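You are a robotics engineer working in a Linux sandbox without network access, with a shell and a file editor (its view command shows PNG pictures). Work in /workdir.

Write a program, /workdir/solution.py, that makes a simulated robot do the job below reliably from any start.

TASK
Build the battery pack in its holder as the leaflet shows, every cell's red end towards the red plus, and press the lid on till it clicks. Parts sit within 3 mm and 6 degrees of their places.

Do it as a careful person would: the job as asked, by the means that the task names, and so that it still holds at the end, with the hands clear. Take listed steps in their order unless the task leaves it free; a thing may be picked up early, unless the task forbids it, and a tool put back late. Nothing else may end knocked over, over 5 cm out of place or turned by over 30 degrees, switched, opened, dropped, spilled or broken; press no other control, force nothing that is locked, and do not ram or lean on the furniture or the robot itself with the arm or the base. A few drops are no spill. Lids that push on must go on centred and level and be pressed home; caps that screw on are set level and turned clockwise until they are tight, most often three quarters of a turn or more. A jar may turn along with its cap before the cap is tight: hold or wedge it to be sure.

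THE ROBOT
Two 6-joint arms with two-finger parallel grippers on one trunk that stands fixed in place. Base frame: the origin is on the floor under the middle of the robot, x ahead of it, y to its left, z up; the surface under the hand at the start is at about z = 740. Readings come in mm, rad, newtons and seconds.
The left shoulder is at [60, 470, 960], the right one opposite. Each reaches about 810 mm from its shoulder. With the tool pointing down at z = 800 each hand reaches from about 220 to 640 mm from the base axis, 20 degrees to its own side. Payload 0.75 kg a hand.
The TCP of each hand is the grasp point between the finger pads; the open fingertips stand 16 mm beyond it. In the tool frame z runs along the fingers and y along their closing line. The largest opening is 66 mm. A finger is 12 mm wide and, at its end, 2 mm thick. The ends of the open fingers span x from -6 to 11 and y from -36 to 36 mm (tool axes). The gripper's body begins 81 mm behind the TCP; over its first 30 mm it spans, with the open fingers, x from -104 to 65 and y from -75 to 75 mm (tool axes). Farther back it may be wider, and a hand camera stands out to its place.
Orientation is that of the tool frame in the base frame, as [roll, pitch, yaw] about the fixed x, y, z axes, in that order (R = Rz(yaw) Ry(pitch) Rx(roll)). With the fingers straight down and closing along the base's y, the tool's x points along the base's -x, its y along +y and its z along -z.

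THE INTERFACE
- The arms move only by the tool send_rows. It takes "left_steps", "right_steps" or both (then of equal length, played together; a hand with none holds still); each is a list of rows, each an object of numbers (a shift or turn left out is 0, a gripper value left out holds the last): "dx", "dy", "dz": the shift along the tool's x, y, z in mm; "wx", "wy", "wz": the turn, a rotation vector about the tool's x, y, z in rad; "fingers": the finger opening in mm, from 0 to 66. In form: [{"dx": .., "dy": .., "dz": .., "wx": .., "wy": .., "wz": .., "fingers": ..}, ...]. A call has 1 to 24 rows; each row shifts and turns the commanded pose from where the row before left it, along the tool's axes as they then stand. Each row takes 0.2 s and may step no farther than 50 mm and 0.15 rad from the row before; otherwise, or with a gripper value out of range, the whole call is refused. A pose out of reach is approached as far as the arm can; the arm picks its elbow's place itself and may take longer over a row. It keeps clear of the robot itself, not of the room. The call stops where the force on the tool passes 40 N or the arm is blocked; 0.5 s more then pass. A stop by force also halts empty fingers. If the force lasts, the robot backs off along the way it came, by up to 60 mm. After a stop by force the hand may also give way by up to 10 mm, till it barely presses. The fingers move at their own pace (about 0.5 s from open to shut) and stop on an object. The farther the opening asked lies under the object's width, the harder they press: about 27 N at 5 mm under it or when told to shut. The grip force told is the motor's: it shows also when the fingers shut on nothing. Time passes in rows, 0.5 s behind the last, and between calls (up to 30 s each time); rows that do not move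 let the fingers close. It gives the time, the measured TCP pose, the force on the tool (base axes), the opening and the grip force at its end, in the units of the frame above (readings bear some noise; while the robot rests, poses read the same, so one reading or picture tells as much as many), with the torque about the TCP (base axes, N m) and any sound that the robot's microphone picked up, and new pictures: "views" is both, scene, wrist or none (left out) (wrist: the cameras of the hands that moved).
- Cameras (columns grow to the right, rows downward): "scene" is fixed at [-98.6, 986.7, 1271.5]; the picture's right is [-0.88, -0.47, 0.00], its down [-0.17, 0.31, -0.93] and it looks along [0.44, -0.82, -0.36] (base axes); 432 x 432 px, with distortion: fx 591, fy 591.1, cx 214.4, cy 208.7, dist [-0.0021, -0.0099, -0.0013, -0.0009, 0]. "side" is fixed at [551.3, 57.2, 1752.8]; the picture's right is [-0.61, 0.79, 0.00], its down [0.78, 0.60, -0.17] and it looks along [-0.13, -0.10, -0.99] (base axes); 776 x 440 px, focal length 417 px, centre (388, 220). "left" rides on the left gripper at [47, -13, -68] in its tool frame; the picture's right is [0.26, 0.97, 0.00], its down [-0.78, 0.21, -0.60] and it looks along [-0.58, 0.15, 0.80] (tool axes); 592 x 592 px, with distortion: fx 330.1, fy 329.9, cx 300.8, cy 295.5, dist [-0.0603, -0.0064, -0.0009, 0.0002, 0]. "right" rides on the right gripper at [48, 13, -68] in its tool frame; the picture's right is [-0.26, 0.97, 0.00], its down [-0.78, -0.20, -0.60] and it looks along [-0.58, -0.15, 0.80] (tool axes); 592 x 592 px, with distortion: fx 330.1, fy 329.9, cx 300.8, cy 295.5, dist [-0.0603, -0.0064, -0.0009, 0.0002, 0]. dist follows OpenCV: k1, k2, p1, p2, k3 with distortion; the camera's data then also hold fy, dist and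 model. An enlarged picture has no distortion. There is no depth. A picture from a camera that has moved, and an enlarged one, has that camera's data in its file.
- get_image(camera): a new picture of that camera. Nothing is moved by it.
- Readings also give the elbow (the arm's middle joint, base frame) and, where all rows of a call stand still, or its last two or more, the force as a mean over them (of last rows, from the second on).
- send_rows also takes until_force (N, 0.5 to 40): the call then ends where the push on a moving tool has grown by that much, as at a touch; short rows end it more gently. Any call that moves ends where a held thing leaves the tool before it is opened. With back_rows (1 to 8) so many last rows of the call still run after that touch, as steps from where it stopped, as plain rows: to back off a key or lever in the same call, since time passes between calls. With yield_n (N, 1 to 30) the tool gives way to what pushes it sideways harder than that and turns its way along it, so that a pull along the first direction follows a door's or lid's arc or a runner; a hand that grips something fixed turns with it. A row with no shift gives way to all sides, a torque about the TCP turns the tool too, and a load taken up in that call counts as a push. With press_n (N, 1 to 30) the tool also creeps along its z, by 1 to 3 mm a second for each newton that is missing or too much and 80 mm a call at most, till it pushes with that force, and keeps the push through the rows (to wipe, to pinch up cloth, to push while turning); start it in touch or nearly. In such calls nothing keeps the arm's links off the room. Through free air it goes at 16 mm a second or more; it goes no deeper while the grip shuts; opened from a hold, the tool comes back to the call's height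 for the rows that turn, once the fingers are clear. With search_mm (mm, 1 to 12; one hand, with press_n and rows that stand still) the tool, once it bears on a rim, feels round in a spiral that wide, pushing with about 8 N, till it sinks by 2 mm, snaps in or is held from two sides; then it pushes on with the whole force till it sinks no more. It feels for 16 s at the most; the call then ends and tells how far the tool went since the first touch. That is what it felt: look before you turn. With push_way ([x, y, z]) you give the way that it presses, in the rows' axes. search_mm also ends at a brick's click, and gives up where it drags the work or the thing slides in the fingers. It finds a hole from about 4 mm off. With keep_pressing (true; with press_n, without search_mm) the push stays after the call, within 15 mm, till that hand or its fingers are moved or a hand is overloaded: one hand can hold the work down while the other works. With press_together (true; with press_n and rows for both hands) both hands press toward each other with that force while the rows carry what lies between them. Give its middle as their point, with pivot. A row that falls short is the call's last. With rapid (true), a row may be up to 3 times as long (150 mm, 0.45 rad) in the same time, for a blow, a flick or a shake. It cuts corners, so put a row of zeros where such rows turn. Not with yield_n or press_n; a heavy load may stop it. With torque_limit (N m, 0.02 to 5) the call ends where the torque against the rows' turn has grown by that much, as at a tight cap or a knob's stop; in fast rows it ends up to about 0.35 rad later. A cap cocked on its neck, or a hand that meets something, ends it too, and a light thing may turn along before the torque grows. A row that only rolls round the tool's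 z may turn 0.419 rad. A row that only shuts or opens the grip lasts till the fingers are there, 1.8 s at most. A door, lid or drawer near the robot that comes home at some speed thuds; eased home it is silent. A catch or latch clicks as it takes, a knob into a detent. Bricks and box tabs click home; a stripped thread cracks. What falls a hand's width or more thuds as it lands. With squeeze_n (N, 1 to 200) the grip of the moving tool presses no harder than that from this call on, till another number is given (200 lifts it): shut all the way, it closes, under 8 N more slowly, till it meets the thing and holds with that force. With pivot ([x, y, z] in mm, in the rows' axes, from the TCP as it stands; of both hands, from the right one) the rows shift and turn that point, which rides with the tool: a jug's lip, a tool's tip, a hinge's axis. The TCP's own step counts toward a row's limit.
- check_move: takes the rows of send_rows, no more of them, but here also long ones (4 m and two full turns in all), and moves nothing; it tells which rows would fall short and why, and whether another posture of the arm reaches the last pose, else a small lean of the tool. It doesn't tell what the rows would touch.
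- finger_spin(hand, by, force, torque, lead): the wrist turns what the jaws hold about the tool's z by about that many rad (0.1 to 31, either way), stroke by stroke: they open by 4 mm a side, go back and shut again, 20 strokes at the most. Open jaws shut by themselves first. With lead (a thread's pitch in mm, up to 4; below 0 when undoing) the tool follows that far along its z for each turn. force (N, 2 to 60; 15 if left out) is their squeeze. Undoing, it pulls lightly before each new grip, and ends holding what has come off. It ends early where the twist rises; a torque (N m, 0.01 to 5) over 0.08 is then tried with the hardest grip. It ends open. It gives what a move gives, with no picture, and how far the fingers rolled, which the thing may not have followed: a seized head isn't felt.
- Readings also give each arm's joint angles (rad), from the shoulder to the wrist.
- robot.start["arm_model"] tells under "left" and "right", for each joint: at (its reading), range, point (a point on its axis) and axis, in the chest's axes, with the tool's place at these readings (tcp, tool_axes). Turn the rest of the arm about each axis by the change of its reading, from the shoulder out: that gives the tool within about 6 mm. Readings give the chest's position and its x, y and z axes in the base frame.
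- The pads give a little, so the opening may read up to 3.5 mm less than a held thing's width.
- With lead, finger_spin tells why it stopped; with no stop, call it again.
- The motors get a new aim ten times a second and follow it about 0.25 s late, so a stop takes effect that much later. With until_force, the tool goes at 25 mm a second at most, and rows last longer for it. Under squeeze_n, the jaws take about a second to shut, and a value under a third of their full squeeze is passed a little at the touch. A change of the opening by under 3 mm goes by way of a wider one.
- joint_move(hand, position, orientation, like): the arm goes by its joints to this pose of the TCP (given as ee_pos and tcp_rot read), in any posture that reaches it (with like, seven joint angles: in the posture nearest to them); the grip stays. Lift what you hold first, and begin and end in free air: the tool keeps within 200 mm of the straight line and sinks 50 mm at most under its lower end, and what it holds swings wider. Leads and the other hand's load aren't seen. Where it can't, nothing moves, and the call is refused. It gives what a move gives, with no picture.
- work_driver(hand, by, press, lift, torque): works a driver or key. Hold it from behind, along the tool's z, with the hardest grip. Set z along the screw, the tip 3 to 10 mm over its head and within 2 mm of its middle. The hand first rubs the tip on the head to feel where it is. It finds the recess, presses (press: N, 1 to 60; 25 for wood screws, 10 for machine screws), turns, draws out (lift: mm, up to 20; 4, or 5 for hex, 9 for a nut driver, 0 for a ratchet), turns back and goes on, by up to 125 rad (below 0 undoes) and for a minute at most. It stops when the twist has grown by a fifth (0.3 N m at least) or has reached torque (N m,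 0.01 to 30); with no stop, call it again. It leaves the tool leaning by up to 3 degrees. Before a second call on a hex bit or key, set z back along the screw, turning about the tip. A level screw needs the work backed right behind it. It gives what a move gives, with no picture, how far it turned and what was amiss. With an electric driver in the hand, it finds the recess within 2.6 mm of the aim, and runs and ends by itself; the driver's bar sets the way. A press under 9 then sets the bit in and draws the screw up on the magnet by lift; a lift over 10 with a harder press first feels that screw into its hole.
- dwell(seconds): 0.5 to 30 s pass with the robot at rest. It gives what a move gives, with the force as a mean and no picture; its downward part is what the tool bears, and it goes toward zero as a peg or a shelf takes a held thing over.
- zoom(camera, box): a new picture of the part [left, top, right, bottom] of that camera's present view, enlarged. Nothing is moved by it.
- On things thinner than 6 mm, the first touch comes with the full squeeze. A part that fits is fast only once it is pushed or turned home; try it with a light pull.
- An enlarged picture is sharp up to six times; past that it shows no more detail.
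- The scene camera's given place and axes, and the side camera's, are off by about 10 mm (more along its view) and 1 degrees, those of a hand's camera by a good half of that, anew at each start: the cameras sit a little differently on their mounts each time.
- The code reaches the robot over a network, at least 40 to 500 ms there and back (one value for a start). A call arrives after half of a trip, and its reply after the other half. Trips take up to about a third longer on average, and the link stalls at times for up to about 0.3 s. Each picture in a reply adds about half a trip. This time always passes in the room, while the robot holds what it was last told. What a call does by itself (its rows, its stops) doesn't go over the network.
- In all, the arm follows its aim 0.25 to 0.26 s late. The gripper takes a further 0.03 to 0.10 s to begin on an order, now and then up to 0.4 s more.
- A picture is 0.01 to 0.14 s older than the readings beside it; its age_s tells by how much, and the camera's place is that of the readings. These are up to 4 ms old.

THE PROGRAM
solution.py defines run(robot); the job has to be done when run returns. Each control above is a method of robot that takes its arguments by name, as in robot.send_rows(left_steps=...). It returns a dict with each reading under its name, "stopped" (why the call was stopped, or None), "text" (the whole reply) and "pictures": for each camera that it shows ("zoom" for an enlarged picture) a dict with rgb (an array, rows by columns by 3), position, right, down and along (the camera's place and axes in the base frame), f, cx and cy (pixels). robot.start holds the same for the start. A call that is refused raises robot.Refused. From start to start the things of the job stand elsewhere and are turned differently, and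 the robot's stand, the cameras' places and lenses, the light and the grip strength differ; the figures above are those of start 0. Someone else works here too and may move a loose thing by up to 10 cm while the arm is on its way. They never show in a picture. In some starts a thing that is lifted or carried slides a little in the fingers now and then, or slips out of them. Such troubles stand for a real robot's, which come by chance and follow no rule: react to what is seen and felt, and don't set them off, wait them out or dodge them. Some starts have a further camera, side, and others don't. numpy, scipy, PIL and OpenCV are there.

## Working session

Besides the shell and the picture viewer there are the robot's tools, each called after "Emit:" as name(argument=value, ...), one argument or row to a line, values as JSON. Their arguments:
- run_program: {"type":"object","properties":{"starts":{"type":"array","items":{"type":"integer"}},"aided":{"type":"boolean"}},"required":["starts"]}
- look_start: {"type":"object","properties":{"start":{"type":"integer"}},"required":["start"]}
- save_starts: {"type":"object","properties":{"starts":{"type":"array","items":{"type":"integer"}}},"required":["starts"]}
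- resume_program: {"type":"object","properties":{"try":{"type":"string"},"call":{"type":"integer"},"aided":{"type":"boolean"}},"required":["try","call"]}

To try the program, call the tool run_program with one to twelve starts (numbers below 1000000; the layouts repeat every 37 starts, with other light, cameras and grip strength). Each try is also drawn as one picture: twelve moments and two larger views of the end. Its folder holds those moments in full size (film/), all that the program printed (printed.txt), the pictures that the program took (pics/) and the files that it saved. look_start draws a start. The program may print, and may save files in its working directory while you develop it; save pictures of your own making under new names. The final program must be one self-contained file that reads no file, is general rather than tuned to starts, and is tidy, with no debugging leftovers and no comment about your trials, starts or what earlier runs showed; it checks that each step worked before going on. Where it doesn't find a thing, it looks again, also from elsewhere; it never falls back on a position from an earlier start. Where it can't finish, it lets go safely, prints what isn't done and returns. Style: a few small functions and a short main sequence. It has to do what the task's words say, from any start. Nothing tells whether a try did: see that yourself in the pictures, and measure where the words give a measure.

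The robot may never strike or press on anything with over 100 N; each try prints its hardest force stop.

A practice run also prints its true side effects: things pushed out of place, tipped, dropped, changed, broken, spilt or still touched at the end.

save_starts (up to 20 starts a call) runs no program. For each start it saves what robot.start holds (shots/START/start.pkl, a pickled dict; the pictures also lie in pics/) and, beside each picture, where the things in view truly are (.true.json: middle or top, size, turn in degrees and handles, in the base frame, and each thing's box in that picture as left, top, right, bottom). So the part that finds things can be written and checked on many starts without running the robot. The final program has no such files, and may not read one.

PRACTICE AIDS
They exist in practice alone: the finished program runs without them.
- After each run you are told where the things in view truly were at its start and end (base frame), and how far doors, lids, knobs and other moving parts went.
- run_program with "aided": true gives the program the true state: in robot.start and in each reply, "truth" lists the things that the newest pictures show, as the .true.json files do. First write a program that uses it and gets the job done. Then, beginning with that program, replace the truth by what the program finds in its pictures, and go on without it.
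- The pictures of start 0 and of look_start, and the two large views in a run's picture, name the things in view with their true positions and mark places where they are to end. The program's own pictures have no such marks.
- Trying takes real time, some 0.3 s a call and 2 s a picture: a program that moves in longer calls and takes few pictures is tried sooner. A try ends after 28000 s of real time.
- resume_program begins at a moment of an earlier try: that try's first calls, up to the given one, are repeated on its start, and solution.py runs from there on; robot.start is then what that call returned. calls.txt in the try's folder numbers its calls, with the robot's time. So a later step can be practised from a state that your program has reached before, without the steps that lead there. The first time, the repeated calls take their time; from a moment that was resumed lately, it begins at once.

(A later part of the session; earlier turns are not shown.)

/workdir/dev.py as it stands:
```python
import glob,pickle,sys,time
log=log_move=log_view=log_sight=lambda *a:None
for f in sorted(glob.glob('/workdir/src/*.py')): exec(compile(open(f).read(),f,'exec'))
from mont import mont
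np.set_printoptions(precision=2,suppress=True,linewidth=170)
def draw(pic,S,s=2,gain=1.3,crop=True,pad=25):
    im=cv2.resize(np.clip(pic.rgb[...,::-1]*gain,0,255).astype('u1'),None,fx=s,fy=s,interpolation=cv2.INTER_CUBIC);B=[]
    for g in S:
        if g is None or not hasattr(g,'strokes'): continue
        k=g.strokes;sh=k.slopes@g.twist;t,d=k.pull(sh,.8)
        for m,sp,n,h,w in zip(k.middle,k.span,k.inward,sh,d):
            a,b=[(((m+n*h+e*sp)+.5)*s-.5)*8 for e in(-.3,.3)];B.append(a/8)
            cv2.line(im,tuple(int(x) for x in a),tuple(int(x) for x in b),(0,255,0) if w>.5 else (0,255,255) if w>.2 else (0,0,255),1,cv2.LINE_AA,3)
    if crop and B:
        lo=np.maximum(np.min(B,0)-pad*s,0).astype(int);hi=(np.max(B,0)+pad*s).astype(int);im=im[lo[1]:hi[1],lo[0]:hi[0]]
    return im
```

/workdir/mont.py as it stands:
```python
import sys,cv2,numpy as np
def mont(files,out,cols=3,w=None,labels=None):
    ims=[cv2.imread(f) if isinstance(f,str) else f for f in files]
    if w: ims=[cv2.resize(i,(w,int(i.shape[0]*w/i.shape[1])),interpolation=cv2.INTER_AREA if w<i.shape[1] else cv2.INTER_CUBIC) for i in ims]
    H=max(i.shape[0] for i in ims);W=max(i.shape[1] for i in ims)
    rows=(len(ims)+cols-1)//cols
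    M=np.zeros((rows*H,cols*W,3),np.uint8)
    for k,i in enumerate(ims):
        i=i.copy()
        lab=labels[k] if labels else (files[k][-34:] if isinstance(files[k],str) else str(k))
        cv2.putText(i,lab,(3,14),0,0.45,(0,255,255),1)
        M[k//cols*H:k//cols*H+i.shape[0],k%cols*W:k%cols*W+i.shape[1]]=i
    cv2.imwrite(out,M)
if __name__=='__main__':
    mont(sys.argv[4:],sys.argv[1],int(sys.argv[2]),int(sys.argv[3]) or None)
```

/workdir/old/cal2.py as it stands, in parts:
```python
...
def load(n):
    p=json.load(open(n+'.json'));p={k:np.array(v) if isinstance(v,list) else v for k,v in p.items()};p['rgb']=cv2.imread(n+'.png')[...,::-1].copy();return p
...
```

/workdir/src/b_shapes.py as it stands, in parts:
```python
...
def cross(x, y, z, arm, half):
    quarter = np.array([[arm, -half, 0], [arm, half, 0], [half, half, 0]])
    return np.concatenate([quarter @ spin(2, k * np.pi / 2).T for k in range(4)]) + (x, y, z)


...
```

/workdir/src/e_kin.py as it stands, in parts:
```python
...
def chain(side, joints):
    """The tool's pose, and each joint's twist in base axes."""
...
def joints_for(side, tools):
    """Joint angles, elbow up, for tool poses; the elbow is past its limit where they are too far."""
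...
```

Emit:
run_program(
  starts=[0],
)

```text
start 0: the program ran to its end; ended at 151 s after 89 calls; force stops 0; side effects: none; picture: runs/017_start0/film.png
truly, at the start (base frame, mm): grey pack shell middle [347.0, -3.0, 746.0], turned -85.0 degrees; nickel contact plate middle [454.0, 308.0, 755.0], turned -89.0 degrees; nickel contact plate middle [455.0, 268.0, 755.0], turned -89.0 degrees; nickel contact plate middle [456.0, 228.0, 755.0], turned -89.0 degrees; nickel contact plate middle [456.0, 188.0, 755.0], turned -89.0 degrees; green guard board middle [510.0, 249.0, 755.0], turned -89.0 degrees; blue pack connector middle [358.0, 233.0, 749.0], turned 56.0 degrees; white thermal cutout middle [383.0, 326.0, 748.0], turned -137.0 degrees; lithium cell middle [413.0, -246.0, 755.0], turned -85.0 degrees; lithium cell middle [420.0, -330.0, 755.0], turned 95.0 degrees; lithium cell middle [450.0, -242.0, 755.0], turned -85.0 degrees; lithium cell middle [458.0, -326.0, 755.0], turned -85.0 degrees; lithium cell middle [488.0, -239.0, 755.0], turned 95.0 degrees; lithium cell middle [496.0, -323.0, 755.0], turned -85.0 degrees; lithium cell middle [526.0, -235.0, 755.0], turned 95.0 degrees; lithium cell middle [534.0, -319.0, 755.0], turned -85.0 degrees
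truly, at the end (base frame, mm): grey pack shell middle [347.0, -3.0, 746.0], turned -85.0 degrees; nickel contact plate middle [454.0, 308.0, 755.0], turned -89.0 degrees; nickel contact plate middle [455.0, 268.0, 755.0], turned -89.0 degrees; nickel contact plate middle [456.0, 228.0, 755.0], turned -89.0 degrees; nickel contact plate middle [456.0, 188.0, 755.0], turned -89.0 degrees; green guard board middle [510.0, 249.0, 755.0], turned -89.0 degrees; blue pack connector middle [358.0, 233.0, 749.0], turned 56.0 degrees; white thermal cutout middle [383.0, 326.0, 748.0], turned -137.0 degrees; lithium cell middle [413.0, -246.0, 755.0], turned -85.0 degrees; lithium cell middle [420.0, -330.0, 755.0], turned 95.0 degrees; lithium cell middle [450.0, -242.0, 755.0], turned -85.0 degrees; lithium cell middle [458.0, -326.0, 755.0], turned -85.0 degrees; lithium cell middle [488.0, -239.0, 755.0], turned 95.0 degrees; lithium cell middle [496.0, -323.0, 755.0], turned -85.0 degrees; lithium cell middle [526.0, -235.0, 755.0], turned 95.0 degrees; lithium cell middle [534.0, -319.0, 755.0], turned -85.0 degrees
t: 11.8
left_ee_pos: [459.5, 180.5, 869.8]
left_tcp_rot: [3.135, -0.353, -0.838]
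left_force: [8.2, -5.9, -2.2]
left_mean force: [8.7, -6.34, -2.53]
left_moment: [0.14, 0.19, -0.09]
left_opening: 65.9
left_gripper_force: 0.1
left_joint angles: [0.59, 0.396, 0.0, 1.724, 0.145, 0.686, 2.794]
left_elbow: [201.8, 374.9, 1213.9]
right_ee_pos: [425.3, -326.2, 1039.5]
right_tcp_rot: [-3.14, -0.009, -3.14]
right_force: [-0.4, 0.4, -1.1]
right_mean force: [-0.42, 0.15, -0.51]
right_moment: [0.01, -0.14, -0.02]
right_opening: 65.9
right_gripper_force: 0.1
right_joint angles: [0.374, 0.119, 0.0, 1.491, 0.002, 1.543, 0.372]
right_elbow: [148.0, -435.1, 1251.0]
left joints allow a turn about the tool's z of: [5.76, -0.175]
chest position: [0.0, 0.2, 960.1]
chest axes: [[1.0, 0.0, 0.0], [0.0, 1.0, 0.0], [0.0, 0.0, 1.0]]
```

```bash
cd /workdir && cat > a17.py <<'E'
from dev import *
D=pickle.load(open('runs/017_start0/D.pkl','rb'));np.set_printoptions(precision=1)
f=lambda v:' '.join('%4.0f'%x for x in v)
q0=joints_for(-1,D[0]['cmd']);j0=np.array(D[0]['q'])[[0,1,3,4,5,6]]
for d in D:
    c=joints_for(-1,d['cmd']);j=np.array(d['q'])[[0,1,3,4,5,6]];T,J=chain(-1,j);F=np.array(d['F'])/1e3
    tau=J.T@np.r_[F,np.array(d['M'])+np.cross(T[:3,3],F)]
    print('%-7s'%d['tag'],f(1e3*(c-q0)),'|',f(1e3*(j-j0)),'|',f(100*tau))
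E
python a17.py
```

```text
zero       0    0    0    0    0    0 |    0    0    0    0    0    0 |   36   -3 -398   11 -217  -12
zero       0    0    0    0    0    0 |    0    0    2    0    0    0 |   -1  -30 -393    3 -211  -11
zero       0    0    0    0    0    0 |    0   -2    2    0    0    0 |   30   57 -267    3 -156  -12
zero       0    0    0    0    0    0 |    0   -2    3    0    0    0 |    7   41 -253    5 -150   -7
5+0.002    0    0    0    0    0   -2 |    0   -2    3    0    0    0 |  -16   73 -215   -5 -136   -7
5+0.002    0    0    0    0    0   -4 |    0   -4    3    0   -2    0 |   -5   69 -202   -4 -130   -8
5+0.002    0    0    0    0    0   -6 |    0   -4    5    0   -2    0 |   13   72 -194    0 -123   -7
5+0.002    0    0    0    0    0   -8 |    0   -4    5    0   -2    0 |  -81   88 -200  -19 -142   -3
5+0.002    0    0    0    0    0  -10 |    0   -5    5    0   -2    0 |  -18   60 -207   -2 -134   -3
5+0.002    0    0    0    0    0  -12 |    0   -5    5    0   -2    0 |  -25  231   97  -15  -24   -2
5+0.002    0    0    0    0    0  -14 |    0   -5    5    5   -2  -12 |   68  130  -11   15  -44   -1
5+0.002    0    0    0    0    0  -16 |    0   -7    5    5   -2  -12 |   65  163  -23   12  -62   -3
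5+0.002    0    0    0    0    0  -18 |   -2   -7    5    7   -2  -12 |    6   44  -88    0  -65   -3
5+0.002    0    0    0    0    0  -20 |   -2   -7    5    7   -2  -12 |   69   84  -77   15  -66   -2
5+0.002    0    0    0    0    0  -22 |   -2   -9    5    7   -2  -12 |    8  123  -23   -5  -46   -3
5+0.002    0    0    0    0    0  -24 |    0   -9    5   -4   -4  -12 |  -23   -4 -309    2 -164   -2
5+0.002    0    0    0    0    0  -26 |    0   -9    5   -4   -5  -12 |  -79   27 -253   -9 -143   -0
5+0.002    0    0    0    0    0  -28 |    0   -9    7   -4   -5  -12 |    2   96 -120   -0  -82   -3
5+0.002    0    0    0    0    0  -30 |    0  -11    7   -4   -5  -12 |   11   26 -155    6  -87   -2
5+0.002    0    0    0    0    0  -32 |    0  -11    7   -4   -5  -19 |   31  151   96    7    0    3
5-0.002    0    0    0    0    0  -30 |    0  -11    7   -4   -5  -19 |    8  102  -18    9  -57    5
5-0.002    0    0    0    0    0  -28 |    0  -11    5   -4   -4  -19 |  -17  146   92   -4   -6    5
5-0.002    0    0    0    0    0  -26 |    0  -11    5   -4   -4  -19 |    2  124   73    3  -12    5
5-0.002    0    0    0    0    0  -24 |    0  -12    5    2    0  -21 |   38  183  204   -6   54   -0
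5-0.002    0    0    0    0    0  -22 |    0  -12    3    2    2  -21 |   36  179  172   -3   36   -2
5-0.002    0    0    0    0    0  -20 |    0  -12    5    2   -9  -14 |  -35   -5 -265    9 -145    5
5-0.002    0    0    0    0    0  -18 |    0  -12    5    2   -9  -12 |  -79  -10 -268   -3 -143    2
5-0.002    0    0    0    0    0  -16 |    0  -12    5    7   -9  -14 |   14   61  -90    2  -92   -1
5-0.002    0    0    0    0    0  -14 |    0  -14    5    7   -5  -14 |   49   95   33    1  -29   -6
5-0.002    0    0    0    0    0  -12 |   -2  -14    5    7   -5  -14 |   17  127  -53    2  -85   -1
5-0.002    0    0    0    0    0  -10 |    0  -14    5   -4   -5    2 |  -21   84    3   -5  -24   -0
5-0.002    0    0    0    0    0   -8 |    0  -14    7   -4   -5    2 |  -13   13 -127    5  -64    1
5-0.002    0    0    0    0    0   -6 |    0  -14    7    2   -5    2 |   23  148  101   -9   -0   -6
5-0.002    0    0    0    0    0   -4 |    0  -14    5    2   -4    2 |   -7  158  134  -15   17   -3
5-0.002    0    0    0    0    0   -2 |    0  -16    5    2   -4    2 |  -14  101   75  -15   -4   -4
5-0.002    0    0    0    0    0    0 |    0  -16    5    2   -4    2 |   23   58   15   -1  -23   -3
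1+0.3      1   -0    0   -0   -0    1 |    0  -16    5    2   -4    2 |  -20   63    6  -10  -29   -1
1+0.3      1   -0    1   -1   -0    2 |    0  -16    5    2   -4    2 |    8  115   60   -4   -8    0
1+0.3      2   -1    1   -1   -1    3 |    0  -16    5    2   -4    2 |  -29   94   80  -12    8   -1
1+0.3      3   -1    1   -1   -1    4 |    0  -16    3    2   -2    2 |   20   88   48    6   -7    4
1+0.3      3   -1    2   -2   -1    5 |    0  -16    5    2   -2    2 |  -77    1 -183  -13 -119    1
1+0.3      4   -1    2   -2   -1    5 |    0  -16    5    2   -2    2 |  -41   68  -92   -7  -80   -1
1+0.3      5   -1    2   -3   -1    6 |    0  -18    5    2   -2    2 |   11   56  -98    5  -77   -2
1+0.3      6   -2    3   -3   -2    7 |    2  -18    5    2   -2    9 |  -34   35  -29  -17  -13   -9
1+0.3      6   -2    3   -3   -2    8 |    2  -18    7    2   -2    9 |   29  -30 -207    6 -114   -7
1+0.3      7   -2    3   -4   -2    9 |    2  -18    7    2   -2   11 |  -24   31  -29  -10  -29   -6
1+0.3      8   -2    4   -4   -2   10 |    2  -18    7    2   -2   11 |   11   51   -1   -4  -16   -6
1+0.3      8   -2    4   -4   -3   11 |    2  -18    7    2   -2   11 |   -1   64    4   -6  -17   -4
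1+0.3      9   -3    4   -5   -3   12 |    3  -18    7    2   -2   14 |  -49   12  -61   -7  -44    1
1+0.3     10   -3    5   -5   -3   13 |    3  -18    7    2   -2   14 |  -56   48  -38   -9  -39    1
1-0.3      9   -3    4   -5   -3   12 |    3  -19    7    2   -2   14 |   19   29  -53   12  -42    2
1-0.3      8   -2    4   -4   -3   11 |    5  -19    7    2   -2   14 |  -35   55  -24   -2  -32    4
1-0.3      8   -2    4   -4   -2   10 |    5  -19    7    2   -4   14 |   -5  -29 -179    1  -85   -5
1-0.3      7   -2    3   -4   -2    9 |    5  -19    9    2   -4   14 |   34  -61 -190   16  -85   -2
1-0.3      6   -2    3   -3   -2    8 |    5  -19    9    2   -4   14 |   24   19 -102   11  -53    1
1-0.3      6   -2    3   -3   -2    7 |    5  -19    9    2   -4   14 |    5   13  -83    5  -43    1
1-0.3      5   -1    2   -3   -1    6 |    5  -19    9    2   -4   14 |   31   54  -43    6  -45   -2
1-0.3      4   -1    2   -2   -1    5 |    3  -19    9    2   -4   12 |   -9  -22 -107   -0  -49    0
1-0.3      3   -1    2   -2   -1    5 |    3  -19    9    2   -4   12 |   34   -2 -103    5  -52   -5
1-0.3      3   -1    1   -1   -1    4 |    2  -19    9    2   -4   11 |  -11    8  -30  -10  -16   -3
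1-0.3      2   -1    1   -1   -1    3 |    2  -19    9    2   -4   11 |   29    3  -20    4   -5   -2
1-0.3      1   -0    1   -1   -0    2 |    2  -21    9    3   -4   11 |   15   -1  -30   -2  -16   -2
1-0.3      1   -0    0   -0   -0    1 |    2  -21    9    3   -4    9 |   -2   51   48   -5   13    0
1-0.3      0    0    0    0    0    0 |    0  -21    9    3   -4    9 |   24   21   -7   -3  -12   -5
3+0.002    1   -0    0   -3   -1    4 |    0  -21    9    3   -4    9 |   38   92   60   -2   12   -5
3+0.002    2   -1    1   -7   -2    7 |    2  -21    9   -9   -4   18 |    6  122  226   -4   92    1
3+0.002    3   -1    1  -10   -3   11 |    2  -21    7   -9   -4   18 |   -5  124  240   -6   95    5
3+0.002    4   -1    2  -14   -4   14 |    2  -21    9  -11   -9   18 |  -46 -120 -319   10 -137    4
3+0.002    5   -1    2  -17   -5   18 |    2  -21    9  -12  -11   18 |  -48  -43 -176   -1  -80   -1
3+0.002    6   -2    3  -21   -5   21 |    2  -21   10  -12  -11   18 |  -77  -36 -159   -8  -73    1
3+0.002    6   -2    3  -25   -6   25 |    2  -21   10  -12  -11   18 |  -47  -29 -132    5  -57    6
3+0.002    7   -2    4  -28   -7   29 |    2  -21   10  -12  -11   18 |  -14  -44  -87    5  -29    3
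3+0.002    8   -2    4  -32   -8   32 |    2  -21   10  -23  -11   25 |  -30   11    9    1   -8    5
3+0.002    9   -3    4  -35   -9   36 |    2  -21   10  -23  -11   25 |  -83  -10    2  -10   -8    6
3+0.002   10   -3    5  -39  -10   39 |    7  -21   10  -33  -18   42 |  -52  -47 -290    3 -139    3
3+0.002   11   -3    5  -42  -11   43 |    7  -21   12  -33  -18   42 |  -58 -115 -301   -2 -134    0
3-0.002   10   -3    5  -39  -10   39 |    7  -23   14  -33  -18   42 |   10  -90 -252   16 -108    3
3-0.002    9   -3    4  -35   -9   36 |    7  -23   14  -33  -19   42 |  -17  -96 -206    5  -79    0
3-0.002    8   -2    4  -32   -8   32 |    7  -23   14  -35  -14   44 |  -21  109  127   -2   27    5
3-0.002    7   -2    4  -28   -7   29 |    9  -23   14  -35  -14   44 |  -12   59  101   -1   25    4
3-0.002    6   -2    3  -25   -6   25 |    9  -23   14  -25  -12   30 |    1   12  -12   -3  -12    1
3-0.002    6   -2    3  -21   -5   21 |    7  -23   14  -25  -12   30 |   38   86   25   -1   -8   -7
3-0.002    5   -1    2  -17   -5   18 |    7  -23   12  -25  -12   30 |   33   28  -24    4  -24   -2
3-0.002    4   -1    2  -14   -4   14 |    5  -23   14  -16  -12   23 |   18  -42 -140    2  -55   -5
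3-0.002    3   -1    1  -10   -3   11 |    5  -23   14  -16  -14   23 |  -38   -4  -98   -4  -43    2
3-0.002    2   -1    1   -7   -2    7 |    5  -23   14  -16  -14   23 |   12   65   71   -2   21   -1
3-0.002    1   -0    0   -3   -1    4 |    2  -23   12    2  -11    9 |   52  101  212   -2   79   -3
3-0.002    0   -0    0   -0   -0   -0 |    2  -23   12    2   -9    9 |    7   84  160   -8   53   -1
```

```bash
cd /workdir && cat > a15.py <<'E'
from dev import *
D=pickle.load(open('runs/015_start0/D.pkl','rb'));np.set_printoptions(precision=1)
f=lambda v:' '.join('%3.0f'%x for x in v)
q0=joints_for(-1,D[0]['cmd'])
C=np.array([joints_for(-1,d['cmd'])-q0 for d in D[7:64]])*1e3;J=np.array([np.array(d['q'])[[0,1,3,4,5,6]]-q0 for d in D[7:64]])*1e3
for k in range(6): print('c',f(C[:,k]));print('j',f(J[:,k]))
for k in range(3): print('xyz'[k],' '.join('%3.1f'%(d['cmd'][k,3]%10) for d in D[7:64]))
E
python a15.py
```

```text
c   0   1   2   3   3   4   5   6   7   8   8   9  10  11  12  11  10   9   8   8   7   6   5   4   3   3   2   1   0  -1  -1  -2  -3  -3  -4  -5  -5  -6  -7  -7  -8  -9  -9  -9  -8  -7  -7  -6  -5  -5  -4  -3  -3  -2  -1  -1   0
j   2   2   2   2   2   2   2   4   4   4   4   4   8   9   9   9   9   9   9   9   9   9   8   8   6   6   4   4   2   1   1   1  -1  -1  -1  -1  -5  -5  -5  -6  -6  -8  -8  -8  -8  -8  -8  -8  -8  -8  -6  -6  -6  -5  -5  -3  -3
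c   0   1   2   3   4   5   5   6   7   8   9  10  11  12  13  12  11  10   9   8   7   6   5   5   4   3   2   1   0   1   2   3   3   4   5   6   7   8   9  10  11  11  12  11  11  10   9   8   7   6   5   4   3   3   2   1   0
j  -3  -3  -3  -1  -1  -1   1   1   2   2   2   4   6   6   6   8   9   9   9   9   9   9   9   9   9   9   9   9   9   9   9   9   9   9   9   9   9  11  11  11  11  11  11  11  11  11  11  11  11  11  11  11  11  11  11  11  11
c   0  -2  -3  -5  -6  -8 -10 -11 -13 -14 -16 -18 -19 -21 -22 -21 -19 -18 -16 -14 -13 -11 -10  -8  -6  -5  -3  -2   0  -2  -4  -6  -8 -10 -12 -14 -16 -18 -20 -22 -24 -26 -28 -26 -24 -22 -20 -18 -16 -14 -12 -10  -8  -6  -4  -2   0
j   1   1  -1  -1  -1  -3  -3  -4  -4  -4  -6  -6 -10 -10 -11 -11 -13 -15 -15 -15 -15 -15 -15 -13 -13 -13 -11 -11 -10 -10  -8  -8  -8  -8  -8  -8 -10 -10 -11 -13 -15 -15 -20 -22 -22 -22 -22 -22 -20 -16 -16 -15 -13 -11 -10  -8  -6
c   0  -0  -0  -0  -0  -0  -0  -0  -0  -0  -0  -0  -1  -1  -1  -1  -1  -0  -0  -0  -0  -0  -0  -0  -0  -0  -0  -0   0   0   1   1   1   2   2   2   3   3   3   4   4   4   5   4   4   4   3   3   3   2   2   2   1   1   1   0   0
j   9   7   7   7   7   7   7   7   7   7   7   7   7   7   7   7   7   7   7   7   7   7   7   7   7   7   7   7   7   7   7   7   7   7   7   7   9   9   9  10  10  10  10  10  10  10  10  10  10  10  10  10  10  10   9   9   9
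c   0   1   2   2   3   4   5   6   7   7   8   9  10  11  12  11  10   9   8   7   7   6   5   4   3   2   2   1   0   1   2   3   4   5   6   7   8   9  10  11  12  13  14  13  12  11  10   9   8   7   6   5   4   3   2   1   0
j  -1  -1  -1  -1  -1  -1   1   1   1   1   1   2   2   2   4   4   4   6   6   6   6   6   6   6   6   6   6   4   4   4   4   4   4   4   4   4   4   4   4   6   6   8   9   9   9   9   9   9   9   8   8   8   6   4   2   2   2
c   0   1   2   2   3   4   4   5   6   7   7   8   9  10  10  10   9   8   7   7   6   5   4   4   3   2   2   1   0  -1  -2  -3  -4  -5  -6  -7  -8  -9 -10 -11 -13 -14 -15 -14 -13 -11 -10  -9  -8  -7  -6  -5  -4  -3  -2  -1   0
j   5   5   3   3   3   3   3   3   3   3   3   3   7   7   7   7   7   7   7   7   7   7   7   7   7   7   3   3   3   2   2   2  -0  -2  -2  -3  -7  -7  -7 -10 -10 -12 -12 -12 -12 -12 -12 -12 -12 -12 -10  -9  -9  -7  -5  -5  -3
x 9.2 9.2 9.2 9.2 9.2 9.2 9.1 9.1 9.1 9.1 9.1 9.1 9.1 9.1 9.1 9.1 9.1 9.1 9.1 9.1 9.1 9.1 9.1 9.2 9.2 9.2 9.2 9.2 9.2 9.6 0.1 0.6 1.1 1.6 2.1 2.6 3.1 3.5 4.0 4.5 5.0 5.5 6.0 5.5 5.0 4.5 4.0 3.5 3.1 2.6 2.1 1.6 1.1 0.6 0.1 9.6 9.2
y 3.7 3.2 2.7 2.2 1.7 1.2 0.7 0.2 9.7 9.2 8.7 8.2 7.7 7.2 6.7 7.2 7.7 8.2 8.7 9.2 9.7 0.2 0.7 1.2 1.7 2.2 2.7 3.2 3.7 3.7 3.7 3.7 3.7 3.7 3.7 3.7 3.7 3.7 3.7 3.7 3.7 3.6 3.6 3.6 3.7 3.7 3.7 3.7 3.7 3.7 3.7 3.7 3.7 3.7 3.7 3.7 3.7
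z 1.2 1.2 1.2 1.2 1.1 1.1 1.1 1.1 1.1 1.1 1.1 1.1 1.1 1.1 1.1 1.1 1.1 1.1 1.1 1.1 1.1 1.1 1.1 1.1 1.1 1.2 1.2 1.2 1.2 1.3 1.4 1.5 1.6 1.8 1.9 2.0 2.1 2.2 2.3 2.5 2.6 2.7 2.8 2.7 2.6 2.5 2.3 2.2 2.1 2.0 1.9 1.8 1.6 1.5 1.4 1.3 1.2
```

```bash
cd /workdir && cat mk.sh m3.py && wc -l src/*
```

```text
#!/bin/bash
# mk.sh [devmain.py [upto [checkpoint]]] : dev build with that main; without argument the final build
cd /workdir
if [ -n "$1" ]; then (cat src/*.py devlog.py; echo "UPTO = ${2:-99}; RESUME = '$3'"; cat $1) > solution.py; else cat src/*.py | grep -v '# dev$' > solution.py; fi
python -c "import ast;ast.parse(open('solution.py').read())"
def run(robot):
    robot = Spy(robot); done = 0
    try:
        if RESUME:
            world = restore(robot, RESUME); done = sum(t.seated for t in world.things); Dev.calls = int(RESUME.split("ck")[-1][:-4])
        else:
            world = World(robot)
            for arm in world.arms: calibrate(world, arm)
            survey(world, REST)
            checkpoint(world, "surveyed"); report(world)
        for kind, base, local in list(seats(world))[done:UPTO]:
            install(world, kind, base, local)
            checkpoint(world, kind)
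    except Exception: print(traceback.format_exc()[-600:]); log(traceback.format_exc())
    report(world); print("seated", sum(t.seated for t in world.things), "calls", Dev.calls)
   92 src/a_math.py
  152 src/b_shapes.py
  223 src/c_sight.py
   91 src/d_world.py
   67 src/e_kin.py
  143 src/f_arm.py
   55 src/f_world.py
  174 src/g_look.py
   87 src/h_plan.py
  128 src/i_hands.py
 1212 total
```

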